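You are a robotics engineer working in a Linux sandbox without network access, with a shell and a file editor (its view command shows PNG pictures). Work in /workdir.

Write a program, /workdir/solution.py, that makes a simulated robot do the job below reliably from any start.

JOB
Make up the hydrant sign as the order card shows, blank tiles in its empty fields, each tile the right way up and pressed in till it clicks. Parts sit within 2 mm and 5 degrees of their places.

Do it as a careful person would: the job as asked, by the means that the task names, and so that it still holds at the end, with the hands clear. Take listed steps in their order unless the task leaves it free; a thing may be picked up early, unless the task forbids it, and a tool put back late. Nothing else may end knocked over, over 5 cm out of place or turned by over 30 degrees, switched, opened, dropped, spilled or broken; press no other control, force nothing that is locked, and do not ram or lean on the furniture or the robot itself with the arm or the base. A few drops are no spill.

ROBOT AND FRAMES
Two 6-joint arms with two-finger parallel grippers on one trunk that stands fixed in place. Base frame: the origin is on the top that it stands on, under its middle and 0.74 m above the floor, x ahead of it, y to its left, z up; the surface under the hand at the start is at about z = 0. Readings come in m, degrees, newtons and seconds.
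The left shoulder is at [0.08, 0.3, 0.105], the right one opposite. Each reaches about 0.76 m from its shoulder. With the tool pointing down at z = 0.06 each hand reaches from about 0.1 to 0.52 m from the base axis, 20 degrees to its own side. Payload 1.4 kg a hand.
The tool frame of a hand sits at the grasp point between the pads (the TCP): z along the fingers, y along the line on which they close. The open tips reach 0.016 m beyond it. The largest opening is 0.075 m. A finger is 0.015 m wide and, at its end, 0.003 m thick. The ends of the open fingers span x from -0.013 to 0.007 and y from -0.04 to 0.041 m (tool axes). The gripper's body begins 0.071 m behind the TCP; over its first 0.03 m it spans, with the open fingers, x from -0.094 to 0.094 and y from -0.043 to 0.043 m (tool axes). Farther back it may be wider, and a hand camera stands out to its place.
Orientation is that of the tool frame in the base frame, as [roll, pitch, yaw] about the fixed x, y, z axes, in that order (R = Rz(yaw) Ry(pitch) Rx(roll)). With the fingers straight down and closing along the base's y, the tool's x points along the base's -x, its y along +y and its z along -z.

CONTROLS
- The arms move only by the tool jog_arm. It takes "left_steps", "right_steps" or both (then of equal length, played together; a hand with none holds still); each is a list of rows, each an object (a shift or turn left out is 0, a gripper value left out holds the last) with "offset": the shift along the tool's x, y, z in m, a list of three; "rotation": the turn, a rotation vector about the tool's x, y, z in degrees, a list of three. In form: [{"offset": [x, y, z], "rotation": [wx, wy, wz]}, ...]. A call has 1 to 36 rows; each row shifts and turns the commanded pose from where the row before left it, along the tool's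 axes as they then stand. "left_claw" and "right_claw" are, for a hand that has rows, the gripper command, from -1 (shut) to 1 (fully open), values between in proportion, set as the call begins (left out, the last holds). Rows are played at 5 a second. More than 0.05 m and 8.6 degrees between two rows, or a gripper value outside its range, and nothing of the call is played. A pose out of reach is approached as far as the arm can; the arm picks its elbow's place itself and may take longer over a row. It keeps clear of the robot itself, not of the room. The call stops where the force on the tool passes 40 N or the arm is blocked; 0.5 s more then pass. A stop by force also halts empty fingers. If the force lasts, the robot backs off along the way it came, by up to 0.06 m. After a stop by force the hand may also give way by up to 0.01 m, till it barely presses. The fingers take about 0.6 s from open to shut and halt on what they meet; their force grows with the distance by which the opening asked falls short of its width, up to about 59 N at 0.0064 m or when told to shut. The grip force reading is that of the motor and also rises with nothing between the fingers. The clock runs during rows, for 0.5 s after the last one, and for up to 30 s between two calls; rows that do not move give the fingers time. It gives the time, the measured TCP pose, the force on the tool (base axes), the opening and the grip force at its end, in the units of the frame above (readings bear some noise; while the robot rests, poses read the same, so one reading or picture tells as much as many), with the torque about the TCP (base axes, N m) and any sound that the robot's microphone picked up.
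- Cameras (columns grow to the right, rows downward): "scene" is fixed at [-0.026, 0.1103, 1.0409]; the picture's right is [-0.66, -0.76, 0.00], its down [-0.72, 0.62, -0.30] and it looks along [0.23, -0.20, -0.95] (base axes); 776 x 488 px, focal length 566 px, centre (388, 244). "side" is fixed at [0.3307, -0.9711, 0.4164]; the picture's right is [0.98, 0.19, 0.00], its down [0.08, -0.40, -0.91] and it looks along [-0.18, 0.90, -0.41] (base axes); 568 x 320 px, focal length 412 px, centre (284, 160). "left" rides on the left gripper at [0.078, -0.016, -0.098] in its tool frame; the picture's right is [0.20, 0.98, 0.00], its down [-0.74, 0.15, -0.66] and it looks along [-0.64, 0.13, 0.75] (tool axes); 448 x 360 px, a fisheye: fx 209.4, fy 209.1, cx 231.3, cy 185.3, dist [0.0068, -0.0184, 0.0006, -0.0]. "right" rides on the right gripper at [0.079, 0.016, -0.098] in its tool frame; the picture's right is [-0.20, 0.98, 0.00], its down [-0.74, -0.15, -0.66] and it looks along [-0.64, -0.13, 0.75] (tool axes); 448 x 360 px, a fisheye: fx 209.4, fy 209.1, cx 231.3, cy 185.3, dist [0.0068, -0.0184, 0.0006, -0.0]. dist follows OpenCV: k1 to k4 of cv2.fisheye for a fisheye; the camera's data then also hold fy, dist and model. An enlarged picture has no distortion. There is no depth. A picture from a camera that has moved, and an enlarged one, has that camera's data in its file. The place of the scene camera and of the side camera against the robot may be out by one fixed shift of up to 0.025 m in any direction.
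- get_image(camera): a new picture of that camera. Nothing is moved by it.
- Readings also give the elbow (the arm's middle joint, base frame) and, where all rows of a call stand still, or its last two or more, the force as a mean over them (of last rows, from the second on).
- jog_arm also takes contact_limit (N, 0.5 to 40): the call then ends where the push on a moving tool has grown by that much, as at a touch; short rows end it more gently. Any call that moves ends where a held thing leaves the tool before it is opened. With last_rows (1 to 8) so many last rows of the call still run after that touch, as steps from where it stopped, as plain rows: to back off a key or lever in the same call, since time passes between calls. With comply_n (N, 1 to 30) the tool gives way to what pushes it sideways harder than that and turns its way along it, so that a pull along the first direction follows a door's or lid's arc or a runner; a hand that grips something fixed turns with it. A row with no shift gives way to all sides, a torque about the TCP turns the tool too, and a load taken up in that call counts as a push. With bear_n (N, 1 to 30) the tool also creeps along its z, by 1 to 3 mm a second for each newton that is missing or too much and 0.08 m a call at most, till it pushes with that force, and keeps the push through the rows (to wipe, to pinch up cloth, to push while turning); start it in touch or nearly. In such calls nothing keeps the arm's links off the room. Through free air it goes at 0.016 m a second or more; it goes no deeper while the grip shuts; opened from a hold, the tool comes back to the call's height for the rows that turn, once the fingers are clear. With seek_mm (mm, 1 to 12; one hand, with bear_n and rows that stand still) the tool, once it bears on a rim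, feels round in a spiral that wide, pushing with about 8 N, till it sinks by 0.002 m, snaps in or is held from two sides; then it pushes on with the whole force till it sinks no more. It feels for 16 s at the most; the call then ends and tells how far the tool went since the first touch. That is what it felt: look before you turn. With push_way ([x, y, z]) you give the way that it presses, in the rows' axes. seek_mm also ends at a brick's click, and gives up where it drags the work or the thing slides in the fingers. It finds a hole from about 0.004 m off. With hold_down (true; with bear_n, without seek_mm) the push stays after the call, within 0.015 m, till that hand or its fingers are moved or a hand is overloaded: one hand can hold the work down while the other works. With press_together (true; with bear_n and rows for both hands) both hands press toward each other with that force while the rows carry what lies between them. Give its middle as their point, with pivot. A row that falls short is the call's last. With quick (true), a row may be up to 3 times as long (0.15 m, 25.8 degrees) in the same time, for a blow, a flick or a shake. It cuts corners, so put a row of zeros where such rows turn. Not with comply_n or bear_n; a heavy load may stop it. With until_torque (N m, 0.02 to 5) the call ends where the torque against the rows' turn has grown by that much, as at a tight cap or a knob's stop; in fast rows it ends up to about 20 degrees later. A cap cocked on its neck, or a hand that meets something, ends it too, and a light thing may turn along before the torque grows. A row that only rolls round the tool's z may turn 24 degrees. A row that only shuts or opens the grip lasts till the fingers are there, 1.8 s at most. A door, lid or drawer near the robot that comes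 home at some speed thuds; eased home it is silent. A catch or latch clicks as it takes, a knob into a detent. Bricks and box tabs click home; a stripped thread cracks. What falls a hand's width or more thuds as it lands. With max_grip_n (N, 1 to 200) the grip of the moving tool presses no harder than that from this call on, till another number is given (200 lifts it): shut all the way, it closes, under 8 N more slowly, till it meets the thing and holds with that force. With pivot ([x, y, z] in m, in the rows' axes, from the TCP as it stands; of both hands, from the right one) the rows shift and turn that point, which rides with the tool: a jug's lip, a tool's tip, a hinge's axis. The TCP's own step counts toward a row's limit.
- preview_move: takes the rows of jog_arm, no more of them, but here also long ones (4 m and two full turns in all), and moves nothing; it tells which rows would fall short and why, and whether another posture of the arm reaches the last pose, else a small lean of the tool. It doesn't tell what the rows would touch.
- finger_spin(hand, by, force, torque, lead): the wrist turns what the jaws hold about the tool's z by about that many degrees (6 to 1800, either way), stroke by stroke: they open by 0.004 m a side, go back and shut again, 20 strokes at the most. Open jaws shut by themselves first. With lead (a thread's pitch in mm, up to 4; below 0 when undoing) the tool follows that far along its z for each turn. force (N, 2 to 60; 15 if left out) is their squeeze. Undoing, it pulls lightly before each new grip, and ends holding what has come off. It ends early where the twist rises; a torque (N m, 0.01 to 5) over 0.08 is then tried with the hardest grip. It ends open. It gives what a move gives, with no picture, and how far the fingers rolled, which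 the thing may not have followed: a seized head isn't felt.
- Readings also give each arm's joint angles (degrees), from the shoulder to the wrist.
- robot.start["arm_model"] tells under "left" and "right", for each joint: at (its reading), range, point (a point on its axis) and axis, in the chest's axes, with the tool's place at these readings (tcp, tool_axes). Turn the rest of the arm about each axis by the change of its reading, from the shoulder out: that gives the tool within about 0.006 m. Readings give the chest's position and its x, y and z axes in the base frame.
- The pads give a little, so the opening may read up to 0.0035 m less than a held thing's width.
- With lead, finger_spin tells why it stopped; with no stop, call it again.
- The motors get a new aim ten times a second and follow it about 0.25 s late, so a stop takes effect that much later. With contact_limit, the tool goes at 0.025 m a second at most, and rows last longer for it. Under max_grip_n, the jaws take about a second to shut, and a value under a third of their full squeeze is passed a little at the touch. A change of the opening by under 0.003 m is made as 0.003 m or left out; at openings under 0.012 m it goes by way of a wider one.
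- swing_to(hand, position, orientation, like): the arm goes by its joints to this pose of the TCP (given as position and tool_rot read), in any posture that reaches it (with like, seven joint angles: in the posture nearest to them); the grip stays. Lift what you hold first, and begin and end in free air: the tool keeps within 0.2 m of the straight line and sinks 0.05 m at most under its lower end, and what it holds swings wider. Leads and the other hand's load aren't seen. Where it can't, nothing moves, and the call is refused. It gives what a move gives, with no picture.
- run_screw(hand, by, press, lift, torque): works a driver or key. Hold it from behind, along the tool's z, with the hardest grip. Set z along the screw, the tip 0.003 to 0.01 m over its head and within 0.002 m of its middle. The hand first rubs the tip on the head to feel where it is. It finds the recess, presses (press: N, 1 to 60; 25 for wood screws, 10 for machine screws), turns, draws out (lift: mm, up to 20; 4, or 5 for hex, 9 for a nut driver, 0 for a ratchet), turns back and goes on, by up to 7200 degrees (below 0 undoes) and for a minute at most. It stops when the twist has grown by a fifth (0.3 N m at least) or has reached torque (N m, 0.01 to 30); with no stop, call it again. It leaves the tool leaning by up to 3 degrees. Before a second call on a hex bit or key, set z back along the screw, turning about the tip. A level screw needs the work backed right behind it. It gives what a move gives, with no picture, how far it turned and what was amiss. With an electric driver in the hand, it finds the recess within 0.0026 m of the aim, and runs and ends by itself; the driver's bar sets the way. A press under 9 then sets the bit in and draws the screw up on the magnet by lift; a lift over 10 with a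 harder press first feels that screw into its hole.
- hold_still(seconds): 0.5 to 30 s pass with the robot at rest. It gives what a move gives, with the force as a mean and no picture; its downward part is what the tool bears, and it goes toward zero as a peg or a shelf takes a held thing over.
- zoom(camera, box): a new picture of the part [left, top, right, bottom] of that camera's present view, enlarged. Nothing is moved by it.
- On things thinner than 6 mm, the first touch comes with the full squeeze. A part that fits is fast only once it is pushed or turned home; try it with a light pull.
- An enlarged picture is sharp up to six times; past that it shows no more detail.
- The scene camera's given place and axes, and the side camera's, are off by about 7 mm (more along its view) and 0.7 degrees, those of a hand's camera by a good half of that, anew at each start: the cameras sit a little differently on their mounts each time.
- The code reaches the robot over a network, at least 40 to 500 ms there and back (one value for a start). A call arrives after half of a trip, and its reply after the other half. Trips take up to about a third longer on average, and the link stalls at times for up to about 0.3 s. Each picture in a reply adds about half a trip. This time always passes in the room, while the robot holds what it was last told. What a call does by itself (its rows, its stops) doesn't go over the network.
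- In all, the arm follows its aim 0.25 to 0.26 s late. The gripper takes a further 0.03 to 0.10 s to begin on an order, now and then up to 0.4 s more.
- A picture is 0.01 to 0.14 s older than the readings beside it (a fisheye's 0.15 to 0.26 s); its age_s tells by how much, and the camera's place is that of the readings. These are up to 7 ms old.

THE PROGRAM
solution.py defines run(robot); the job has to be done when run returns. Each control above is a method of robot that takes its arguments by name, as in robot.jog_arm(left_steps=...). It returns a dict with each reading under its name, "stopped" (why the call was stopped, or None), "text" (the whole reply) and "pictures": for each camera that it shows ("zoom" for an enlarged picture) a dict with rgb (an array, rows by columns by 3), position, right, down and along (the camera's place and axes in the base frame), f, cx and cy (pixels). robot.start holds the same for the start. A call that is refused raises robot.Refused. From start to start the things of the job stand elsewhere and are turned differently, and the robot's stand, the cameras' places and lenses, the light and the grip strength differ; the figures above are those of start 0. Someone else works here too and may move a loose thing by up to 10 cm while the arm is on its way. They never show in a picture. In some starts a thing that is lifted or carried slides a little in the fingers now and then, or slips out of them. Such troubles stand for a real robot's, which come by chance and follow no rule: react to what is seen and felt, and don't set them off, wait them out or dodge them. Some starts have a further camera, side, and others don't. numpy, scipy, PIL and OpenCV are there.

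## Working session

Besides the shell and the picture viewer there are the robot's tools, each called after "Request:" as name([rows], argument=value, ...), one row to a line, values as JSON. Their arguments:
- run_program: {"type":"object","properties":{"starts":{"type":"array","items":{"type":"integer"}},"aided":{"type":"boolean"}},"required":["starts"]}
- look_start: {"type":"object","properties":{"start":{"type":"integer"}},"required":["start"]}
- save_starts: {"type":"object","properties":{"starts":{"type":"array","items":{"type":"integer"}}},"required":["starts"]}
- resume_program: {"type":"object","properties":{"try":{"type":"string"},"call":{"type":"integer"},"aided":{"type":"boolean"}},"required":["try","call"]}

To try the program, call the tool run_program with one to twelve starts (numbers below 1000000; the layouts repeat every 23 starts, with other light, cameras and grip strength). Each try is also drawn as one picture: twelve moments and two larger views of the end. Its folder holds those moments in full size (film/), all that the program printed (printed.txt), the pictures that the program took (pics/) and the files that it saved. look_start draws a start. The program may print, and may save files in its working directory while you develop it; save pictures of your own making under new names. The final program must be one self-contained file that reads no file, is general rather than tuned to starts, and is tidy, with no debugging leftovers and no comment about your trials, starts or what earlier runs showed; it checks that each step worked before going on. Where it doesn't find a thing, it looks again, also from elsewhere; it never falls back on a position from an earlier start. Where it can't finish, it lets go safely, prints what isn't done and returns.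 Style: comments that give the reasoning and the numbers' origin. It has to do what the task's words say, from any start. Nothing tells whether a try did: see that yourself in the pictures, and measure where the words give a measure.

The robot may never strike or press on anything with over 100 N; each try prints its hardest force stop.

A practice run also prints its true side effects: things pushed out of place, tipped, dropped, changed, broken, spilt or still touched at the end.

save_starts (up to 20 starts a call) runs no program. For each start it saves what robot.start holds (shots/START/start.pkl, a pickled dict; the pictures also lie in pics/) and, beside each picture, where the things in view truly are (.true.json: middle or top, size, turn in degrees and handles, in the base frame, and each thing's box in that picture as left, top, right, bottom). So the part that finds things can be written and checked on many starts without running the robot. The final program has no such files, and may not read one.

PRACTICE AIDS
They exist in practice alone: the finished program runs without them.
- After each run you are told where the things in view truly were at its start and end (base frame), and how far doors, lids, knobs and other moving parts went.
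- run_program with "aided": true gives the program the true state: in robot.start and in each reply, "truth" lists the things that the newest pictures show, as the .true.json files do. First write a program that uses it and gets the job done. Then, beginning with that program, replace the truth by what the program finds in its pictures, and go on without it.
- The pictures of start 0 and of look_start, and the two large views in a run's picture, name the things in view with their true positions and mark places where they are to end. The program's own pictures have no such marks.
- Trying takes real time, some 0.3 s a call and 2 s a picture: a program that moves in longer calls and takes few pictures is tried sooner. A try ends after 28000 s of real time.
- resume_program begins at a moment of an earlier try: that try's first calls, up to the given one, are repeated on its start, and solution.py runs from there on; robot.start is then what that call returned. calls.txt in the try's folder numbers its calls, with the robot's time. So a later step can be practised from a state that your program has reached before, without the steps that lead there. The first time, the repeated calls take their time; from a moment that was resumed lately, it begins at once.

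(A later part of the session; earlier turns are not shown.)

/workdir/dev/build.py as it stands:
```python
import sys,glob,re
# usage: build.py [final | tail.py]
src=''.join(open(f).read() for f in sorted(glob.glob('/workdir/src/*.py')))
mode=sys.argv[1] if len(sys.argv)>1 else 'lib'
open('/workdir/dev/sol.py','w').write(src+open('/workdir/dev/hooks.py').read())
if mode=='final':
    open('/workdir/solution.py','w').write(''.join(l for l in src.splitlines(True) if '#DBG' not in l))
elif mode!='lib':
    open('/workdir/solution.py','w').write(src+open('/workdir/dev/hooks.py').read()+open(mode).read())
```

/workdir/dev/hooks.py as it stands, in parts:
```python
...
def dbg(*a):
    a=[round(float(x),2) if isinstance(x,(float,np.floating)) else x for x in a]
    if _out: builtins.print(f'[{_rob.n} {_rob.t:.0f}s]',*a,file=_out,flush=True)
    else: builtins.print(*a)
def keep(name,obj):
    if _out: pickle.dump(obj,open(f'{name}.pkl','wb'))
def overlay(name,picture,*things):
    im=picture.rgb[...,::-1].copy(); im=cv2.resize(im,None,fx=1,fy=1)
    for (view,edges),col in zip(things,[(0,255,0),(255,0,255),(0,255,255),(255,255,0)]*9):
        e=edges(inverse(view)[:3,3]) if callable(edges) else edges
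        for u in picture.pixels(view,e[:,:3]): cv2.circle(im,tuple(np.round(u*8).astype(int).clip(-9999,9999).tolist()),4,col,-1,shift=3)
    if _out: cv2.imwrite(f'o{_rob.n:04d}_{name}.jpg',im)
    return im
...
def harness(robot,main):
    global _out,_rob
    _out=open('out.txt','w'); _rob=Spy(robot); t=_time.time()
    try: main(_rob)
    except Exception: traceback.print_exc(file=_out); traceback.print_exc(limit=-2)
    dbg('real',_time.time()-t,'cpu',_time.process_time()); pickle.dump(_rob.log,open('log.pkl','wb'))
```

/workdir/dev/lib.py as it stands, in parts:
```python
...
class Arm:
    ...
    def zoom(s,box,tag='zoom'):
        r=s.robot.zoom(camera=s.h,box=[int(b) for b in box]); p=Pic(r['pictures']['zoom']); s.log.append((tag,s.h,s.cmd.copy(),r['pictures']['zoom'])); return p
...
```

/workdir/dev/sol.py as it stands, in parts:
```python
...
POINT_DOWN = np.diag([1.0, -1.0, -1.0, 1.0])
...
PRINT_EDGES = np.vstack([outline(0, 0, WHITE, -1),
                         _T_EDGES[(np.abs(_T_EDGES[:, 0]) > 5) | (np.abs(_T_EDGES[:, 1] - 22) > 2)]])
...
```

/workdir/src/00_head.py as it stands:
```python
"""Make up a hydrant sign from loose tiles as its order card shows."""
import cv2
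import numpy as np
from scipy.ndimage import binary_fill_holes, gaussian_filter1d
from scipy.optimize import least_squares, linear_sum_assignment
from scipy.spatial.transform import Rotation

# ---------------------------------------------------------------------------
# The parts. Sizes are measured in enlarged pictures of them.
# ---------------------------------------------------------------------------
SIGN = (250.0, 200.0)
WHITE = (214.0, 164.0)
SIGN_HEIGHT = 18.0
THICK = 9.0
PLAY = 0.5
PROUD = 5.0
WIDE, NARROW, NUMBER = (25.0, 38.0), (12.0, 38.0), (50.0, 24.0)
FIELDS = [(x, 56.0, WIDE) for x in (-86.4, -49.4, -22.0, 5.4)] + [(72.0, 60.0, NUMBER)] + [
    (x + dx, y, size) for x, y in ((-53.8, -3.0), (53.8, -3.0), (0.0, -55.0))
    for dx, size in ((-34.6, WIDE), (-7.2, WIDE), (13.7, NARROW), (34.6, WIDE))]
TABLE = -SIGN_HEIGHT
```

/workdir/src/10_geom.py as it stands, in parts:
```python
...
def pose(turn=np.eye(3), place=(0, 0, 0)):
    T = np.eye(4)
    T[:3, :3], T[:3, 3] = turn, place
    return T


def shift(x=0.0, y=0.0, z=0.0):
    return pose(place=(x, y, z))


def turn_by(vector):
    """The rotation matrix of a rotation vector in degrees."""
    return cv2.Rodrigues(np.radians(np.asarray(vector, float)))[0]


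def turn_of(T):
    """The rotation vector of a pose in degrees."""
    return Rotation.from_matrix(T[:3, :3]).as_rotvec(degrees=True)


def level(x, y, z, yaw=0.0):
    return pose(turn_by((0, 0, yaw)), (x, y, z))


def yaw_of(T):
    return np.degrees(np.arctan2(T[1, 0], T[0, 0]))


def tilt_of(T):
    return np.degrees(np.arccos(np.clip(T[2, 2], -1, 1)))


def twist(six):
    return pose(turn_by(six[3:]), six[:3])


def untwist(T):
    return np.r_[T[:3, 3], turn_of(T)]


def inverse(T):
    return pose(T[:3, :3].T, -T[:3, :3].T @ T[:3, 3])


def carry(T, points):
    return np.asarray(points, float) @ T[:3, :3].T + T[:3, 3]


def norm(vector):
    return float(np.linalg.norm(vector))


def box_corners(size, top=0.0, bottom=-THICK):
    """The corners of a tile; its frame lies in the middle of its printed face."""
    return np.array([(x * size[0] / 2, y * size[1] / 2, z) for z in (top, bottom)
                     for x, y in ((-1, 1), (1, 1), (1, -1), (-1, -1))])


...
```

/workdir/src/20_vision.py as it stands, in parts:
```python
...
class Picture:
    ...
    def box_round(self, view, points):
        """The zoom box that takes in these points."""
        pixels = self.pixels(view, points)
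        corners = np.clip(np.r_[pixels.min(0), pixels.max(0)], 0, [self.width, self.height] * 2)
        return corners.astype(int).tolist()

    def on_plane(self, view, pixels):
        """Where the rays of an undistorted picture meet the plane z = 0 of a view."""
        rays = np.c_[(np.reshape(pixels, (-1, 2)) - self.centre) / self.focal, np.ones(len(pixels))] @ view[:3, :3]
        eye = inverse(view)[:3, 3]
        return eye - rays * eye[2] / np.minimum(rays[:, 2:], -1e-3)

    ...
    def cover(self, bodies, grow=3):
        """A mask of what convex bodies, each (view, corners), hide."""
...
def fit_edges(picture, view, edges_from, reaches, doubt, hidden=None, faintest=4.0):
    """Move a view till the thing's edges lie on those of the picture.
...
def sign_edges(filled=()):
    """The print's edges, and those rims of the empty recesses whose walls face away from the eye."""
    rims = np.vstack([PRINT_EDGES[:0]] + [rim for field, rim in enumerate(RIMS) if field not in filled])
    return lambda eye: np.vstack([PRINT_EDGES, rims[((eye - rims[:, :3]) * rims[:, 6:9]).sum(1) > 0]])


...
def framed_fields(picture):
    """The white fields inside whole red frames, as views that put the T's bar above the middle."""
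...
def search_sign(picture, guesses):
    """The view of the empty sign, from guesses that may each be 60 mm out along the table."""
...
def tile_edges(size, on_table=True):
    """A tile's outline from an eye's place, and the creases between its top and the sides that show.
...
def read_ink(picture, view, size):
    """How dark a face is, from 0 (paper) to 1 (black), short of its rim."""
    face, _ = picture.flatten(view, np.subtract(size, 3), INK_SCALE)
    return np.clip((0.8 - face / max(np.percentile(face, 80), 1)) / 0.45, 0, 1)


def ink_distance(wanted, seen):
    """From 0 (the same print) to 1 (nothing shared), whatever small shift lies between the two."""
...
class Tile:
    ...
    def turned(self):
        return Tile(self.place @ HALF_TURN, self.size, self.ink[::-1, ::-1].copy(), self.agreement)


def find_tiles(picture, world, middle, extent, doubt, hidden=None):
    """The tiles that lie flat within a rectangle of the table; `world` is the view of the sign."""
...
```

View /workdir/view/a.png

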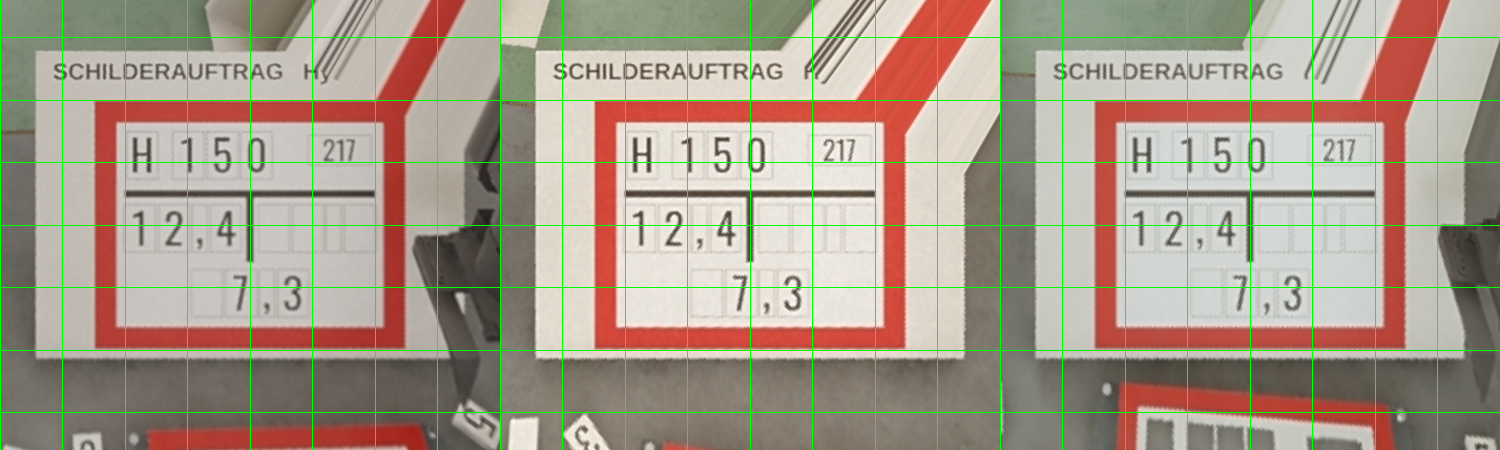

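```bash
cd /workdir; cat >> src/00_head.py <<'E'
CARD_SCALE = 1.224
CARD_BOARD = (-210.0, 210.0, -131.0, 171.0)
HOLDER = (292.0, 208.0)

# ---------------------------------------------------------------------------
# The hand
# ---------------------------------------------------------------------------
TIPS = 16.0
OPENING = 75.0
TIP_CORNERS = np.array([(7.0, side * 38.7, TIPS) for side in (-1, 1)])
STIFFNESS = np.array([80.0, 80.0, 80.0, 10.0, 10.0, 10.0])
STICTION = np.array([0.5, 0.9, 0.8, 0.6, 0.3, 0.5])
TRAVEL = 28.0
E
cat > src/30_arm.py <<'E'


# ---------------------------------------------------------------------------
# The arms
# ---------------------------------------------------------------------------
class Trouble(Exception):
    """A step did not work out."""


def finger_points(opening, side):
    """The outer shape of a finger as (x, thickness, height over its tip), from pictures of its side."""
    shape = np.array([(7, 3, 0), (0, 3, 0), (-8, 3, 0), (7, 0, 0), (-8, 0, 0), (-17, 6, 10), (7, 11, 25),
                      (-28, 10, 22), (-52, 20, 40), (-94, 28, 50), (7, 30, 60), (-45, 30, 60), (-94, 30, 90)], float)
    return np.c_[shape[:, 0], side * (opening / 2 + shape[:, 1]), TIPS - shape[:, 2]]


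def find_tip_corners(picture, brightest, mount):
    """The pixels of the open fingers' front corners; `brightest` shows them dark on a light ground."""
    view, corners, half = inverse(mount), [], 32
    for corner in TIP_CORNERS:
        here, beside, beyond = picture.pixels(view, corner + np.array([(0, 0, 0), (0, 1, 0), (0, 0, 1)]))
        out = (beside - here)[::-1] * (-1, 1) / norm(beside - here)
        out *= np.sign(out @ (beyond - here))
        patch = cv2.getRectSubPix(brightest, (2 * half + 1,) * 2, tuple(here))
        patch = cv2.resize(patch, None, fx=5, fy=5, interpolation=cv2.INTER_CUBIC)
        dark = patch < np.mean(np.percentile(patch, (3, 70)))
        _, labels, stats, _ = cv2.connectedComponentsWithStats(dark.astype(np.uint8))
        finger = np.argwhere(labels == 1 + stats[1:, cv2.CC_STAT_AREA].argmax())[:, ::-1]
        finger = (finger - 2) / 5 - half
        reach = finger @ out
        end = finger[reach > reach.max() - 1.5].mean(0)
        corners.append(here + end + out * (reach.max() - end @ out))
    return np.array(corners)


class Arm:
    """One arm. Poses are those of the true tool in the sign's frame, angles are the motors' readings."""

    TURNING = [0, 1, 3, 4, 5, 6]  # the third of the seven joints in the readings is fixed
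    WIDE_BOX = [130, 30, 330, 200]  # of the hand's camera: the fingertips and all below the camera

    def __init__(self, robot, name):
        self.robot, self.name, self.reply = robot, name, robot.start
        model = robot.start["arm_model"][name]
        chest = pose(np.array(robot.start["chest axes"]).T, 1000 * np.array(robot.start["chest position"]))
        self.at, self.limits = (np.array(model[key])[self.TURNING] for key in ("at", "range"))
        self.points = carry(chest, 1000 * np.array(model["point"])[self.TURNING])
        axes = np.array(model["axis"])[self.TURNING] @ chest[:3, :3].T
        self.axes = axes / np.linalg.norm(axes, axis=1, keepdims=True)
        self.home = chest @ pose(Rotation.from_matrix(np.array(model["tool_axes"]).T).as_matrix(),
                                 1000 * np.array(model["tcp"]))
        self.lens = Picture(robot.start["pictures"][name])
        self.given_mount = self.mount = inverse(self.read_pose()) @ self.lens.camera
        self.offsets = np.zeros(6)  # true angles less readings
        self.sign = np.eye(4)  # the sign in the base frame, as this arm finds it
        self.sightings, self.tips = [], None
        self.aim = self.angles()

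    # -- kinematics --
    def chain(self, angles):
        """The tool in the base frame, and each joint's axis and a point on it."""
        T, axes, points = np.eye(4), [], []
        for axis, point, change in zip(self.axes, self.points, angles - self.at):
            axes.append(T[:3, :3] @ axis)
            points.append(carry(T, point))
            turn = turn_by(axis * change)
            T = T @ pose(turn, point - turn @ point)
        return T @ self.home, np.array(axes), np.array(points)

    def converge(self, goal, angles):
        """The angles near the given ones that put the model's tool on a pose in the base frame."""
        lever = 200.0  # weighs turns against shifts
        for _ in range(25):
            T, axes, points = self.chain(angles)
            miss = np.r_[goal[:3, 3] - T[:3, 3], lever * np.radians(turn_of(goal @ inverse(T)))]
            if norm(miss) < 0.01:
                return angles
            rates = np.c_[np.cross(axes, T[:3, 3] - points), lever * axes]
            step = np.degrees(np.linalg.solve(rates @ rates.T + 10 * np.eye(6), rates @ miss))
            angles = angles + step * min(1, 25 / np.abs(step).max())
        return None

    def solve(self, tool, margin=2.0):
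        """The readings for a tool pose, or None if a joint would be within `margin` of its end."""
        goal = self.sign @ tool
        wrist = carry(goal, (-44, 0, 0)) - self.points[0]  # the roll axis runs 44 mm beside the fingers
        angles = np.array([self.axes[0, 2] * np.degrees(np.arctan2(wrist[1], wrist[0])), 10, 100, 70, 90, 0])
        T, axes, _ = self.chain(angles)
        angles[5] = turn_of(goal @ inverse(T)) @ axes[5]
        angles = self.converge(goal, angles)
        if angles is None:
            return None
        angles = (angles - self.offsets + 180) % 360 - 180
        inside = (angles >= self.limits[:, 0] + margin) & (angles <= self.limits[:, 1] - margin)
        return angles if inside.all() and angles[2] > 20 else None  # a stretched elbow cannot steer

    def tool(self, angles=None):
        return inverse(self.sign) @ self.chain((self.angles() if angles is None else angles) + self.offsets)[0]

    def leaning(self, angles, force, point):
        """How far beyond `angles` the soft joints must aim to push with a force (N) at a point."""
        _, axes, points = self.chain(angles + self.offsets)
        torques = np.cross(axes, carry(self.sign, point) - points) @ (self.sign[:3, :3] @ force) / 1000
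        return np.degrees(torques / STIFFNESS)

    # -- readings --
    def read_pose(self):
        turn = Rotation.from_euler("xyz", self.reply[self.name + "_tool_rot"], degrees=True).as_matrix()
        return pose(turn, 1000 * np.array(self.reply[self.name + "_position"]))

    def angles(self, read=None):
        """The joint readings, refined by the pose's reading, which has more digits."""
        coarse = np.array(self.reply[self.name + "_joint angles"])[self.TURNING]
        fine = self.converge(self.read_pose() if read is None else read, coarse)
        return coarse if fine is None else fine

    def opening(self):
        return 1000 * self.reply[self.name + "_width"]

    def force(self):
        reading = self.reply.get(self.name + "_mean force", self.reply[self.name + "_wrist_force"])
        return np.array(reading) @ self.sign[:3, :3]

    # -- moves --
    def swing(self, angles):
        """A move by the joints. Unlike rows it names its end outright, so it also clears their drift."""
        T = self.chain(angles)[0]
        try:
            self.reply = self.robot.swing_to(
                hand=self.name, position=(T[:3, 3] / 1000).tolist(), like=np.insert(angles, 2, 0).tolist(),
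                orientation=Rotation.from_matrix(T[:3, :3]).as_euler("xyz", degrees=True).tolist())
        except self.robot.Refused as refusal:
            raise Trouble(f"the {self.name} arm cannot swing there: {refusal}") from refusal
        self.aim = np.array(angles, float)

    def rows(self, path):
        """The rows along a list of angles, split where a step is longer than a row may be."""
        rows, before = [], self.aim
        for angles in path:
            step = untwist(inverse(self.chain(before)[0]) @ self.chain(angles)[0])
            count = int(max(norm(step[:3]) / 40, norm(step[3:]) / 8)) + 1
            poses = [self.chain(part)[0] for part in np.linspace(before, angles, count + 1)]
            for start, end in zip(poses, poses[1:]):
                step = untwist(inverse(start) @ end)
                rows.append({"offset": (step[:3] / 1000).tolist(), "rotation": step[3:].tolist()})
            before = angles
        return rows

    def play(self, path, opening=None, **options):
        """Aim at each of the angles in turn, a fifth of a second each. Returns what was heard."""
        rows, heard = self.rows(path), ""
        if opening is not None:
            options[self.name + "_claw"] = float(np.clip(2 * opening / OPENING - 1, -1, 1))
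        for first in range(0, len(rows), 36):
            self.reply = self.robot.jog_arm(**{self.name + "_steps": rows[first:first + 36]}, **options)
            heard += self.reply["text"]
            if self.reply["stopped"]:
                self.aim = self.angles()
                return heard
        self.aim = np.array(path[-1], float)
        return heard

    def wait(self, rows, opening=None, **options):
        return self.play([self.aim] * rows, opening, **options)

    def straight(self, start, end, step):
        """The angles along a straight line between two tool poses, `step` mm apart."""
        count = int(norm(end[:3, 3] - start[:3, 3]) / step) + 1
        turn, path = turn_of(end @ inverse(start)), []
        for share in np.arange(1, count + 1) / count:
            place = start[:3, 3] + share * (end[:3, 3] - start[:3, 3])
            path.append(self.solve(pose(turn_by(share * turn) @ start[:3, :3], place), margin=0))
        if any(angles is None for angles in path):
            raise Trouble(f"a straight move leaves the reach of the {self.name} arm")
        return path

    # -- the hand's camera --
    def look(self, box):
        """An enlarged picture, the readings it was taken at, and the view of the sign that these predict."""
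        picture = Picture(self.robot.zoom(camera=self.name, box=box)["pictures"]["zoom"])
        angles = self.angles(picture.camera @ inverse(self.given_mount))
        return picture, angles, inverse(self.tool(angles) @ self.mount)

    def fingers(self):
        """The fingers as bodies that hide things in the camera's picture."""
        return [(inverse(self.mount), np.r_[points, points * (1, 0, 1) + (0, side * self.opening() / 2, 0)])
                for side in (-1, 1) for points in (finger_points(self.opening(), side)[part] for part in (slice(0, 8), slice(6, 13)))]

    def calibrate(self):
        """Fit the joints' offsets, the camera's mount and the sign's place to all that was seen of them."""
        def unpack(values):
            return np.r_[0, values[:5]], self.given_mount @ twist(values[5:11]), level(*values[11:])

        def misses(values):
            offsets, mount, sign = unpack(values)
            # The usual sizes of the errors, from the robot's description, keep unseen ones near zero.
            terms = [values[:11] / (1, 1, 4, 1.5, 1, 4, 4, 4, 0.4, 0.4, 0.4), [(values[13] - SIGN_HEIGHT) / 5]]
            for angles, view in self.sightings:
                by_joints, by_sight = self.chain(angles + offsets)[0], sign @ inverse(mount @ view)
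                terms.append(untwist(inverse(by_sight) @ by_joints) / (0.6, 0.6, 0.6, 0.15, 0.15, 0.15))
            if self.tips is not None:
                picture, pixels = self.tips
                terms.append((picture.pixels(inverse(mount), TIP_CORNERS) - pixels).ravel() / 0.15)
            return np.concatenate(terms)

        start = np.r_[self.offsets[1:], untwist(inverse(self.given_mount) @ self.mount), self.sign[:3, 3], yaw_of(self.sign)]
        fit = least_squares(misses, start, diff_step=1e-4, x_scale=1.0, jac=lambda values: np.array(
            [misses(values + 0.01 * unit) - misses(values) for unit in np.eye(len(values))]).T / 0.01, max_nfev=12)
        self.offsets, self.mount, self.sign = unpack(fit.x)
        dbg(self.name, 'cal', fit.x, 'rms', np.sqrt(np.mean(fit.fun ** 2)))  #DBG
E
cat > src/40_job.py <<'E'


# ---------------------------------------------------------------------------
# The job
# ---------------------------------------------------------------------------
FOLDED = np.array([0.0, 0.0, 100.0, 80.0, 90.0, 0.0])  # hand down, 0.25 m from the shoulder and 0.15 m up
PARKED = np.array([-120.0, 10.0, 95.0, 75.0, 90.0, 0.0])  # outward and back, clear of the scene camera's sight


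def pointing_down(x, y, tips, yaw):
    """The tool with its fingertips at a height and its camera toward a yaw."""
    return level(x, y, tips + TIPS, yaw) @ POINT_DOWN


def rectangle_distance(points, size):
    """How far points lie outside a rectangle round the origin; negative inside."""
    beyond = np.abs(points[..., :2]) - np.array(size) / 2
    return np.linalg.norm(np.maximum(beyond, 0), axis=-1) + np.minimum(beyond.max(-1), 0)


class Job:
    def __init__(self, robot):
        self.robot = robot
        self.arms = [Arm(robot, name) for name in ("left", "right")]
        self.working = None  # the arm that is out of its parking place
        self.scene = self.scene_view = self.card = self.order = None
        self.loose = []  # the tiles on the table
        self.filled = set()  # the fields that hold their tile

    # -- keeping clear --
    def clearance(self, arm, angles, opening, tiles=()):
        """The least distance in mm of the hand from the card, the sign, the mast and the given tiles."""
        tool = arm.tool(angles)
        body = [(x, y, z) for x in (-94, 0) for y in (-52, 0, 52) for z in (-75, -115)]
        camera = [(x, y, z) for x in (70, 98) for y in (-30, 30) for z in (-85, -120)]
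        points = carry(tool, np.r_[finger_points(opening, -1), finger_points(opening, 1), body, camera])
        wrist = carry(inverse(arm.sign), arm.chain(angles + arm.offsets)[2][3:])
        radii = np.r_[np.zeros(len(points)), 50, 50, 40]
        points = np.r_[points, wrist]
        gaps = [np.maximum(rectangle_distance(points, HOLDER), points[:, 2] - PROUD),
                np.linalg.norm(carry(arm.sign, points)[:, :2], axis=1) - 35]
        gaps += [np.maximum(rectangle_distance(carry(inverse(tile.place), points), tile.size),
                            points[:, 2] - tile.place[2, 3]) for tile in tiles]
        if self.card is not None:  # the card with its stand fills all that lies behind its board
            left, right, bottom, top = CARD_BOARD
            x, y, z = carry(inverse(self.card), points).T
            gaps.append(np.max([z, left - x, x - right, y - top], axis=0) - 6)
        return float((np.min(gaps, axis=0) - radii).min())

    def sweep(self, arm, start, end):
        """From one posture to another by the joints, but with the fingertips' height changing evenly."""
        heights = [arm.tool(angles)[2, 3] for angles in (start, end)]
        count = int(np.max(np.abs(end - start) / (5, 5, 6, 6, 6, 7))) + 1
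        path = []
        for share in np.arange(1, count + 1) / count:
            angles = start + share * (end - start)
            tool = arm.tool(angles)
            levelled = arm.solve(shift(z=np.interp(share, (0, 1), heights) - tool[2, 3]) @ tool, margin=0)
            path.append(angles if levelled is None else levelled)
        return path

    def travel(self, arm, goal, opening=None):
        """Go to a posture over everything on the table, drawing the hand in where the card is in the way."""
        def drawn_in(angles, by):
            tool = arm.tool(angles)
            inward = (carry(inverse(arm.sign), arm.points[0]) - tool[:3, 3]) * (1, 1, 0)
            return arm.solve(pose(place=inward * np.clip(by, 0, max(norm(inward) - 200, 0)) / norm(inward)) @ tool, 0)

        self.call_up(arm)
        width = max(arm.opening(), opening or 0)
        needed = min(12, self.clearance(arm, arm.aim, width) - 1, self.clearance(arm, goal, width) - 1)
        for by in (0, 40, 80, 130, 200):
            stops = [arm.aim] + [drawn_in(end, by) for end in (arm.aim, goal) if by] + [goal]
            if any(stop is None for stop in stops):
                continue
            path = [angles for start, end in zip(stops, stops[1:]) for angles in self.sweep(arm, start, end)]
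            if all(self.clearance(arm, angles, width) >= needed for angles in path):
                arm.play(path, opening)
                if arm.reply["stopped"] or np.abs(arm.angles() - goal).max() > 4:
                    dbg('SHORT', arm.angles(), goal, arm.reply['text'][-300:])  #DBG
                    arm.swing(arm.angles())
                    raise Trouble(f"the {arm.name} arm fell short on its way")
                arm.swing(goal)
                return
        raise Trouble(f"no clear way for the {arm.name} arm")

    def call_up(self, arm):
        """Only one arm is over the table at a time, so the two never meet."""
        if self.working is not arm:
            self.park()
            arm.play(self.sweep(arm, arm.aim, FOLDED))
            self.working = arm

    def park(self):
        arm = self.working
        if arm is not None:
            self.travel(arm, np.r_[np.clip(arm.aim[0], -60, 20), FOLDED[1:]])
            arm.swing(np.r_[-70, FOLDED[1:]])
            arm.swing(PARKED)
            self.working = None

    # -- the sign, the card and the tiles from afar --
    def scene_zoom(self, box):
        return Picture(self.robot.zoom(camera="scene", box=box)["pictures"]["zoom"])

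    def find_sign(self):
        """Find the sign in the scene camera; from here on its middle is the origin of all places."""
        self.scene = Picture(self.robot.get_image(camera="scene")["pictures"]["scene"])
        views = [view for view in framed_fields(self.scene) if tilt_of(self.scene.camera @ view) < 15]
        if not views:
            raise Trouble("the sign is not to be seen")
        picture = self.scene_zoom(self.scene.box_round(views[0], box_corners(SIGN)))
        self.scene_view, agreement = fit_edges(picture, views[0], sign_edges(), (5, 3, 2), np.full(6, 100.0))
        if agreement < 0.6:
            raise Trouble("the sign does not have the expected fields")
        sign = self.scene.camera @ self.scene_view
        dbg('sign', agreement, untwist(sign))  #DBG
        for arm in self.arms:
            # The camera's place is out by some centimetres, but the sign's height is known.
            arm.sign = level(*sign[:2, 3], SIGN_HEIGHT, yaw_of(sign))

    def read_card(self, picture, world, enlarge):
        """Take the order from a picture that shows the card's whole frame. Returns whether it does."""
        for view in framed_fields(picture):
            if tilt_of(inverse(world) @ view) < 25:
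                continue
            close = enlarge(view)
            view, agreement = fit_edges(close, view, lambda eye: PRINT_EDGES, (5, 3, 2), np.full(6, 100.0))
            dbg('card', agreement); overlay('card', close, (view, PRINT_EDGES))  #DBG
            if agreement > 0.9:
                self.order = [read_ink(close, view @ shift(x, y), size) for x, y, size in FIELDS]
                # The card's drawing is larger than the sign, so it is farther off than it seems.
                self.card = inverse(world) @ pose(view[:3, :3], CARD_SCALE * view[:3, 3])
                dbg('card at', untwist(self.card))  #DBG
                return True
        return False

    def find_card(self):
        """Read the card with the scene camera or, where that does not see all of it, with a hand's."""
        frame = box_corners(SIGN)[:4]
        if self.read_card(self.scene, self.scene_view, lambda view: self.scene_zoom(self.scene.box_round(view, frame))):
            return
        for aside in (0, -100, 100):
            for arm in sorted(self.arms, key=lambda arm: abs(carry(inverse(arm.sign), arm.points[0])[0])):
                # From above the sign's near edge, with the fingers pointing at where a card behind it stands.
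                eye = np.array([np.clip(carry(inverse(arm.sign), arm.points[0])[0], -80, 80), -70, 230])
                way = np.array([aside, 240, 150]) - eye
                angles = arm.solve(level(*eye, np.degrees(np.arctan2(way[1], way[0])) + 180) @ POINT_DOWN
                                   @ pose(turn_by((0, -np.degrees(np.arccos(-way[2] / norm(way))), 0))))
                if angles is None:
                    continue
                self.call_up(arm)
                arm.swing(angles)
                arm.wait(1)
                picture, _, world = arm.look([90, 10, 370, 190])
                overlay('cardwide', picture)  #DBG
                found = self.read_card(picture, world, lambda view: arm.look(arm.lens.box_round(view, frame))[0])
                arm.swing(FOLDED)
                if found:
                    return
        raise Trouble("the order card is not to be seen whole")

    def survey(self):
        """Find the loose tiles with the scene camera, in overlapping enlarged pictures."""
        self.park()
        tiles, base = [], inverse(self.arms[0].sign)
        size = np.array([self.scene.width, self.scene.height])
        for corner in [(x, y) for x in (0, 0.3, 0.6) for y in (0, 0.3, 0.6)]:
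            box = np.r_[size * corner, size * np.add(corner, 0.4)].astype(int)
            ground = self.scene.on_plane(self.scene_view @ shift(z=TABLE), box[[0, 1, 2, 1, 2, 3, 0, 3]].reshape(4, 2))
            reach = carry(base, [(0, -750, 0), (620, 750, 0)])  # what either hand can get to
            low = np.maximum(ground[:, :2].min(0), reach[:, :2].min(0))
            high = np.minimum(ground[:, :2].max(0), reach[:, :2].max(0))
            if (high - low).min() < 60:
                continue
            picture = self.scene_zoom(box.tolist())
            found = find_tiles(picture, self.scene_view, (low + high) / 2, 2 * ((high - low) // 2),
                               np.array([10, 10, 0.1, 0.1, 0.1, 10]), picture.cover(self.standing(self.scene_view)))
            overlay('survey', picture, *[(self.scene_view @ t.place, tile_edges(t.size)) for t in found])  #DBG
            tiles += found
        self.loose = []
        for tile in sorted(tiles, key=lambda tile: -tile.agreement):
            if all(norm(tile.place[:2, 3] - other.place[:2, 3]) > 12 for other in self.loose):
                self.loose.append(tile)

    def standing(self, world):
        """The sign and the card as bodies in a picture: their white is no tile."""
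        bodies = [(world, box_corners(SIGN, PROUD, 0))]
        if self.card is not None:
            left, right, bottom, top = CARD_BOARD
            bodies.append((world @ self.card, np.array([(x, y, 0) for x in (left, right) for y in (bottom, top)])))
        return bodies

    def mismatch(self, tile, field):
        """How far a tile, as it lies, is from what the card asks for in a field."""
        return ink_distance(self.order[field], tile.ink) if tile.size == FIELDS[field][2] else 9.0

    # -- getting to know an arm --
    def acquaint(self, arm):
        """Look at the empty sign from several postures: that tells where hand and camera truly are."""
        side = np.sign(carry(inverse(arm.sign), arm.points[0])[0])
        brightest, outward = None, 90 - 90 * side  # a camera at this yaw is on the arm's own side
        for x, y, tips, turn in ((30, -10, 55, 45), (30, -10, 45, 90), (60, 40, 30, 0), (-10, 40, 30, 0), (-60, -50, 30, 0),
                                 (60, -50, 30, 0), (20, -20, 35, -35), (30, 0, 30, 130), (80, 0, 30, 45), (50, -30, 30, 20)):
            angles = arm.solve(pointing_down(side * x, y, tips, outward - side * turn))
            if angles is None or self.clearance(arm, angles, OPENING) < 12 or len(arm.sightings) >= 7:
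                continue
            self.travel(arm, angles, OPENING)
            arm.wait(1)
            picture, angles, view = arm.look(arm.WIDE_BOX)
            if arm.sightings:
                view, agreement = fit_edges(picture, view, sign_edges(), (12, 6, 3, 2), np.full(6, 100.0),
                                            picture.cover(arm.fingers(), 10))
            if not arm.sightings or agreement < 0.7:  # most of the error is in the wrist's pitch
                view, agreement = search_sign(picture, [
                    inverse(arm.tool(angles + (0, 0, 0, pitch, 0, 0)) @ arm.mount) @ level(0, 0, z, yaw)
                    for pitch in (-6, -3, 0, 3, 6) for z in (-8, 0, 8) for yaw in (-3, 0, 3)])
            dbg(arm.name, 'sight', agreement, angles); overlay('cal', picture, (view, sign_edges()))  #DBG
            if agreement > 0.7:
                arm.sightings.append((angles, view))
                arm.calibrate()
            red = picture.rgb[..., 0].astype(np.float32)  # in red, all of the sign is lighter than the fingers
            brightest = red if brightest is None else np.maximum(brightest, red)
        if len(arm.sightings) >= 3:
            arm.tips = picture, find_tip_corners(picture, brightest, arm.mount)
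            arm.calibrate()
            keep('tips_' + arm.name, (picture, brightest, arm.tips[1], arm.mount, arm.given_mount))  #DBG

    def prepare(self):
        for arm in self.arms:
            arm.swing(FOLDED)
            arm.swing(np.r_[-70, FOLDED[1:]])
            arm.swing(PARKED)
        self.find_sign()
        self.find_card()
        self.survey()
        for arm in self.arms:
            self.acquaint(arm)
E
cat > dev/x1.py <<'E'
def main(robot):
    job=Job(robot); job.prepare()
    for t in job.loose:
        m=[min(job.mismatch(t,f),job.mismatch(t.turned(),f)) for f in range(17)]; f=int(np.argmin(m))
        dbg(t.size,round(t.agreement,2),t.place[:3,3],round(yaw_of(t.place)),'f',f,round(job.mismatch(t,f),3),round(job.mismatch(t.turned(),f),3),np.sort(m)[:4])
    job.park()
    for a in job.arms: a.robot=None; a.reply={k:v for k,v in a.reply.items() if k!='pictures'}
    job.robot=None
    keep('job',{k:v for k,v in job.__dict__.items() if k in('order','card','scene_view')}|{'loose':[t.__dict__ for t in job.loose]})
def run(robot): harness(robot,main)
E
sed -i "s/keep('tips_' + arm.name, (picture, /keep('tips_' + arm.name, (picture.__dict__, /" src/40_job.py; python3 dev/build.py dev/x1.py
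```

```text
(no output)
```

Request:
run_program(starts=[3,1])

```text
start 3: the program ran to its end; ended at 137 s after 93 calls; force stops 0; side effects: none; picture: runs/009_start3/film.png
truly, at the start (base frame, m): letter tile middle [0.238, -0.259, 0.005], turned -117.0 degrees; digit tile middle [0.173, 0.267, 0.005], turned -89.0 degrees; digit tile middle [0.449, -0.203, 0.005], turned -37.0 degrees; digit tile middle [0.19, 0.152, 0.005], turned -111.0 degrees; number tile middle [0.416, -0.308, 0.005], turned -6.0 degrees; digit tile middle [0.396, -0.377, 0.005], turned 51.0 degrees; digit tile middle [0.291, 0.17, 0.005], turned -81.0 degrees; comma tile middle [0.35, 0.309, 0.005], turned -83.0 degrees; digit tile middle [0.327, -0.256, 0.005], turned -88.0 degrees; blank tile middle [0.345, -0.206, 0.005], turned -95.0 degrees; blank tile middle [0.405, 0.228, 0.005], turned -72.0 degrees; narrow blank tile middle [0.15, -0.186, 0.005], turned -166.0 degrees; blank tile middle [0.169, 0.208, 0.005], turned -54.0 degrees; blank tile middle [0.447, 0.163, 0.005], turned -128.0 degrees; digit tile middle [0.318, 0.263, 0.005], turned -105.0 degrees; comma tile middle [0.198, -0.425, 0.005], turned 34.0 degrees
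truly, at the end (base frame, m): letter tile middle [0.238, -0.259, 0.005], turned -117.0 degrees; digit tile middle [0.173, 0.267, 0.005], turned -89.0 degrees; digit tile middle [0.449, -0.203, 0.005], turned -37.0 degrees; digit tile middle [0.19, 0.152, 0.005], turned -111.0 degrees; number tile middle [0.416, -0.308, 0.005], turned -6.0 degrees; digit tile middle [0.396, -0.377, 0.005], turned 51.0 degrees; digit tile middle [0.291, 0.17, 0.005], turned -81.0 degrees; comma tile middle [0.35, 0.309, 0.005], turned -83.0 degrees; digit tile middle [0.327, -0.256, 0.005], turned -88.0 degrees; blank tile middle [0.345, -0.206, 0.005], turned -95.0 degrees; blank tile middle [0.405, 0.228, 0.005], turned -72.0 degrees; narrow blank tile middle [0.15, -0.186, 0.005], turned -166.0 degrees; blank tile middle [0.169, 0.208, 0.005], turned -54.0 degrees; blank tile middle [0.447, 0.163, 0.005], turned -128.0 degrees; digit tile middle [0.318, 0.263, 0.005], turned -105.0 degrees; comma tile middle [0.198, -0.425, 0.005], turned 34.0 degrees

start 1: the program ran to its end; ended at 67 s after 50 calls; force stops 0; side effects: none; picture: runs/009_start1/film.png
truly, at the start (base frame, m): letter tile middle [0.149, -0.446, 0.005], turned -62.0 degrees; digit tile middle [0.273, 0.129, 0.005], turned -54.0 degrees; digit tile middle [0.404, -0.417, 0.005], turned 162.0 degrees; digit tile middle [0.141, -0.085, 0.005], turned -121.0 degrees; number tile middle [0.43, -0.521, 0.005], turned 99.0 degrees; digit tile middle [0.309, -0.534, 0.005], turned 38.0 degrees; digit tile middle [0.326, -0.024, 0.005], turned -97.0 degrees; comma tile middle [0.13, -0.007, 0.005], turned -88.0 degrees; digit tile middle [0.246, -0.425, 0.005], turned -108.0 degrees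; blank tile middle [0.314, -0.415, 0.005], turned -66.0 degrees; blank tile middle [0.481, 0.026, 0.005], turned -109.0 degrees; narrow blank tile middle [0.151, -0.289, 0.005], turned 157.0 degrees; blank tile middle [0.213, -0.051, 0.005], turned -68.0 degrees; blank tile middle [0.424, 0.118, 0.005], turned -95.0 degrees; digit tile middle [0.252, 0.018, 0.005], turned -115.0 degrees; comma tile middle [0.145, -0.563, 0.005], turned 37.0 degrees
truly, at the end (base frame, m): letter tile middle [0.149, -0.446, 0.005], turned -62.0 degrees; digit tile middle [0.273, 0.129, 0.005], turned -54.0 degrees; digit tile middle [0.404, -0.417, 0.005], turned 162.0 degrees; digit tile middle [0.141, -0.085, 0.005], turned -121.0 degrees; number tile middle [0.43, -0.521, 0.005], turned 99.0 degrees; digit tile middle [0.309, -0.534, 0.005], turned 38.0 degrees; digit tile middle [0.326, -0.024, 0.005], turned -97.0 degrees; comma tile middle [0.13, -0.007, 0.005], turned -88.0 degrees; digit tile middle [0.246, -0.425, 0.005], turned -108.0 degrees; blank tile middle [0.314, -0.415, 0.005], turned -66.0 degrees; blank tile middle [0.481, 0.026, 0.005], turned -109.0 degrees; narrow blank tile middle [0.151, -0.289, 0.005], turned 157.0 degrees; blank tile middle [0.213, -0.051, 0.005], turned -68.0 degrees; blank tile middle [0.424, 0.118, 0.005], turned -95.0 degrees; digit tile middle [0.252, 0.018, 0.005], turned -115.0 degrees; comma tile middle [0.145, -0.563, 0.005], turned 37.0 degrees
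```

```bash
cd /workdir; cat runs/009_start3/out.txt | cut -c1-200; tail -32 runs/009_start1/out.txt | cut -c1-200
```

```text
[8 9s] sign 1.0 [316.15 -28.84  32.96  -0.71   0.28 -90.13]
[13 19s] card 1.0
[13 19s] card at [-114.68  248.55  145.46   61.86    7.1     1.49]
[32 46s] left sight 0.89 [50.   36.09 64.41 78.73 89.75  4.54]
[32 46s] left cal [ -0.11   0.02   3.92   1.3    0.03   0.03   0.5   -0.63  -0.01   0.08   0.06 304.9  -20.76  16.74 -91.01] rms 0.32
[36 51s] left sight 1.0 [46.32 30.87 76.83 69.1  89.03 44.63]
[36 51s] left cal [ -0.13   0.08   4.3    1.23  -0.09   1.89  -3.85  -3.67  -0.39   0.12   0.08 301.01 -15.14  17.35 -91.  ] rms 0.55
[40 57s] left sight 1.0 [ 46.77  31.64  77.46  66.37  88.73 -43.5 ]
[40 57s] left cal [  0.14   0.51   3.78   1.4   -0.33   1.22  -3.39  -6.09  -0.41  -0.1   -0.03 300.13 -15.93  15.77 -91.36] rms 0.63
[44 62s] left sight 1.0 [ 53.05  46.17  52.68  76.29  88.63 -37.98]
[44 62s] left cal [  0.74  -0.08   3.81   1.44   0.43   0.77  -2.61  -7.    -0.37  -0.06  -0.16 301.86 -18.34  15.46 -90.48] rms 0.69
[48 66s] left sight 1.0 [ 65.78  46.29  54.35  75.63  88.44 -25.37]
[48 66s] left cal [  1.09  -0.05   3.48   1.46   0.86   0.86  -2.4   -7.86  -0.34  -0.03  -0.22 302.38 -19.17  14.   -89.97] rms 0.91
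[52 71s] left sight 1.0 [ 57.95  20.08  94.88  61.19  88.5  -32.69]
[52 71s] left cal [  0.8   -0.2    3.89   1.45   0.61   0.51  -2.87  -6.63  -0.31  -0.05  -0.18 302.   -18.74  15.57 -90.25] rms 0.94
[56 76s] left sight 1.0 [ 59.7   25.16  85.54  64.4   88.5  -65.66]
[56 76s] left cal [  0.71  -0.05   3.82   1.46   0.66   0.29  -2.86  -6.68  -0.3   -0.05  -0.18 301.63 -18.66  15.58 -90.22] rms 0.91
[56 76s] left cal [  0.46  -0.01   4.08   1.48   0.61   0.17  -1.8   -5.94  -0.34   0.07  -0.35 301.69 -18.7   17.37 -90.08] rms 1.0
[65 97s] right sight 0.84 [44.32 25.85 80.41 73.5  89.89  0.05]
[65 97s] right cal [  0.11   0.17   4.81  -1.38  -0.04   0.     0.28  -0.39   0.06   0.07   0.05 292.3  -13.35  17.25 -89.34] rms 0.37
[69 102s] right sight 1.0 [44.08 23.03 87.75 64.87 91.15 42.96]
[69 102s] right cal [  0.05   0.26   4.78  -1.69   0.02  -2.33  -0.83  -1.3    0.04  -0.16  -0.07 292.15 -16.07  17.6  -89.64] rms 0.54
[73 108s] right sight 1.0 [ 44.38  25.09  87.15  62.66  91.46 -45.5 ]
[73 108s] right cal [  0.37   0.79   4.05  -1.41  -0.12  -0.7    1.55  -3.75   0.12   0.08   0.06 292.9  -14.19  16.4  -89.39] rms 0.71
[77 112s] right sight 1.0 [ 51.2   37.7   66.5   70.27  91.32 -39.44]
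[77 112s] right cal [  0.13   0.72   4.38  -1.37  -0.07  -0.47   1.33  -3.7    0.15   0.1    0.08 292.14 -14.6   17.97 -89.42] rms 0.68
[81 117s] right sight 1.0 [ 64.97  37.34  69.03  69.23  91.22 -25.48]
[81 117s] right cal [  0.08   0.79   4.35  -1.33  -0.08  -0.45   1.24  -3.7    0.18   0.09   0.08 291.91 -14.85  17.94 -89.41] rms 0.7
[85 122s] right sight 1.0 [ 56.01  13.42 103.02  58.78  91.31 -34.48]
[85 122s] right cal [  0.15   0.34   4.72  -1.34  -0.43  -0.19   1.33  -3.11   0.2    0.11   0.01 292.46 -14.31  19.11 -89.03] rms 0.77
[89 126s] right sight 1.0 [ 57.98  18.68  94.58  61.45  91.28 -66.88]
[89 126s] right cal [  0.11   0.47   4.61  -1.34  -0.4   -0.     1.45  -3.13   0.22   0.11   0.01 292.3  -14.22  18.83 -89.04] rms 0.75
[89 126s] right cal [ -0.08   0.51   4.78  -1.34  -0.23  -0.56  -1.08   0.84   0.21   0.07   0.06 292.45 -14.53  15.26 -89.26] rms 0.82
[89 126s] (25.0, 38.0) 1.0 [-247.99   87.57   -9.  ] 18 f 9 0.0 0.0 [0. 0. 0. 0.]
[89 126s] (25.0, 38.0) 1.0 [-228.11 -148.36   -9.  ] 36 f 9 0.0 0.0 [0. 0. 0. 0.]
[89 126s] (25.0, 38.0) 1.0 [-172.67 -127.04   -9.  ] 159 f 3 0.01 0.01 [0.01 0.18 0.19 0.26]
[89 126s] (25.0, 38.0) 1.0 [-287.58 -144.2    -9.  ] 1 f 1 0.01 0.1 [0.01 0.01 0.24 0.24]
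[89 126s] (25.0, 38.0) 1.0 [183.38 131.9   -9.  ] 53 f 2 0.01 0.2 [0.01 0.18 0.2  0.31]
[89 126s] (25.0, 38.0) 1.0 [239.14 -79.45  -9.  ] 153 f 0 0.04 0.02 [0.02 0.26 0.35 0.38]
[89 126s] (12.0, 38.0) 1.0 [ 165.8  -167.42   -9.  ] 104 f 11 0.0 0.0 [0.   0.87 0.89 9.  ]
[89 126s] (25.0, 38.0) 1.0 [356.76  78.2   -9.  ] 141 f 1 0.0 0.1 [0.   0.01 0.24 0.25]
[89 126s] (12.0, 38.0) 1.0 [ 404.68 -120.12   -9.  ] 124 f 7 0.03 0.92 [0.03 0.04 0.83 9.  ]
[89 126s] (12.0, 38.0) 1.0 [192.58  26.56  -9.  ] -5 f 11 0.0 0.0 [0.   0.87 0.89 9.  ]
[89 126s] (12.0, 38.0) 0.94 [-329.44   32.28   -9.  ] 7 f 7 0.01 0.94 [0.01 0.01 0.89 9.  ]
[89 126s] (50.0, 24.0) 0.94 [287.61  98.88  -9.  ] 84 f 4 0.03 0.32 [0.03 9.   9.   9.  ]
[89 126s] (25.0, 38.0) 0.92 [-183.52  129.63   -9.  ] 142 f 9 0.0 0.0 [0. 0. 0. 0.]
[89 126s] (25.0, 38.0) 0.92 [-283.3     0.23   -9.  ] 165 f 14 0.16 0.01 [0.   0.24 0.24 0.36]
[89 126s] (25.0, 38.0) 0.89 [-193.32   53.46   -9.  ] 0 f 16 0.01 0.28 [0.01 0.19 0.21 0.22]
[89 126s] (25.0, 38.0) 0.85 [236.23   9.03  -9.  ] 2 f 8 0.02 0.44 [0.02 0.23 0.23 0.4 ]
[89 126s] (25.0, 38.0) 0.81 [-189.89  -26.75   -9.  ] 9 f 6 0.04 0.34 [0.04 0.25 0.36 0.36]
[93 137s] real 86.85 cpu 6.28
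[22 29s] right cal [  -0.17   -0.17   -1.02    1.21   -0.01   -0.01    0.25   -0.28    0.01   -0.06   -0.06  323.16 -217.14   17.41  -90.4 ] rms 0.22
[26 34s] right sight 1.0 [ 10.2    7.15 108.01  66.28  88.86  10.07]
[26 34s] right cal [  -0.12   -0.15   -1.09    1.21   -0.02   -4.09   -2.2    -2.31    0.02   -0.13   -0.01  323.4  -222.53   17.17  -90.67] rms 0.5
[30 40s] right sight 1.0 [ 11.22   9.76 107.88  63.47  88.72 -77.68]
[30 40s] right cal [  -0.25   -0.05   -1.06    1.26    0.1    -4.12   -2.02   -1.93    0.02   -0.11    0.04  323.25 -222.68   17.14  -90.75] rms 0.49
[34 44s] right sight 1.0 [ 23.21  14.21 103.05  63.79  88.68 -66.32]
[34 44s] right cal [  -0.06   -0.14   -1.16    1.29   -0.11   -4.28   -1.89   -2.1     0.03   -0.07    0.03  323.92 -222.78   16.9   -90.5 ] rms 0.47
[38 48s] right sight 1.0 [ 39.9    4.52 114.76  62.37  88.48 -49.34]
[38 48s] right cal [  -0.43   -0.05   -0.89    1.33   -0.2    -4.3    -2.14   -1.52    0.07   -0.07    0.02  322.6  -223.23   17.89  -90.39] rms 0.6
[42 52s] right sight 1.0 [ 16.16  -8.41 127.    63.04  88.74 -73.02]
[42 52s] right cal [  -0.35    0.18   -1.2     1.26   -0.41   -4.28   -1.64   -1.79    0.09   -0.11   -0.06  322.8  -223.14   16.9   -90.18] rms 0.68
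[46 58s] right sight 1.0 [  22.92   -6.07  123.75   63.83   88.69 -100.78]
[46 58s] right cal [  -0.34    0.18   -1.23    1.26   -0.4    -4.15   -1.54   -1.76    0.09   -0.11   -0.06  322.87 -222.94   16.82  -90.17] rms 0.66
[46 58s] right cal [  -0.5     0.21   -1.08    1.26   -0.14   -5.05   -3.32    0.98    0.08   -0.08   -0.1   322.99 -223.11   14.22  -90.38] rms 0.72
[46 58s] (25.0, 38.0) 1.0 [-237.81  -65.01   -9.  ] 154 f 14 0.18 0.04 [0.04 0.27 0.27 0.41]
[46 58s] (25.0, 38.0) 1.0 [196.47  86.3   -9.  ] 72 f 2 0.22 0.02 [0.02 0.2  0.21 0.33]
[46 58s] (12.0, 38.0) 1.0 [  69.27 -166.12   -9.  ] 67 f 11 0.0 0.0 [0.   0.89 0.89 9.  ]
[46 58s] (25.0, 38.0) 1.0 [313.46  -8.19  -9.  ] 128 f 5 0.04 0.14 [0.04 0.04 0.26 0.31]
[46 58s] (25.0, 38.0) 0.97 [-337.69  106.16   -9.  ] 175 f 9 0.0 0.0 [0. 0. 0. 0.]
[46 58s] (50.0, 24.0) 0.95 [301.27 112.8   -9.  ] 9 f 4 0.33 0.06 [0.06 9.   9.   9.  ]
[46 58s] (12.0, 38.0) 0.92 [ 342.51 -172.23   -9.  ] 127 f 15 0.07 0.93 [0.07 0.07 0.81 9.  ]
[46 58s] (25.0, 38.0) 0.9 [-245.83  163.83   -9.  ] 161 f 9 0.0 0.0 [0. 0. 0. 0.]
[46 58s] (25.0, 38.0) 0.82 [-348.71  -44.36   -9.  ] 36 f 1 0.01 0.11 [0.01 0.01 0.25 0.27]
[46 58s] (25.0, 38.0) 0.8 [-193.32   81.26   -9.  ] 2 f 16 0.03 0.29 [0.03 0.22 0.23 0.25]
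[46 58s] (25.0, 38.0) 0.8 [-169.72 -104.68   -9.  ] 22 f 9 0.0 0.0 [0. 0. 0. 0.]
[46 58s] (25.0, 38.0) 0.77 [ 225.55 -168.57   -9.  ] 28 f 0 0.03 0.04 [0.03 0.25 0.34 0.37]
[46 58s] (25.0, 38.0) 0.77 [205.38 -71.69  -9.  ] 162 f 8 0.45 0.04 [0.04 0.22 0.22 0.4 ]
[46 58s] (25.0, 38.0) 0.73 [194.57  -3.32  -9.  ] 24 f 9 0.0 0.0 [0. 0. 0. 0.]
[46 58s] (25.0, 38.0) 0.71 [-135.53 -177.06   -9.  ] 149 f 3 0.05 0.05 [0.05 0.19 0.21 0.3 ]
[46 58s] (25.0, 38.0) 0.7 [-196.1     8.82   -9.  ] 173 f 6 0.37 0.09 [0.09 0.29 0.38 0.4 ]
[46 58s] (12.0, 38.0) 0.7 [-213.23 -187.68   -9.  ] 2 f 7 0.04 0.93 [0.04 0.05 0.83 9.  ]
[50 67s] real 49.93 cpu 5.89
```

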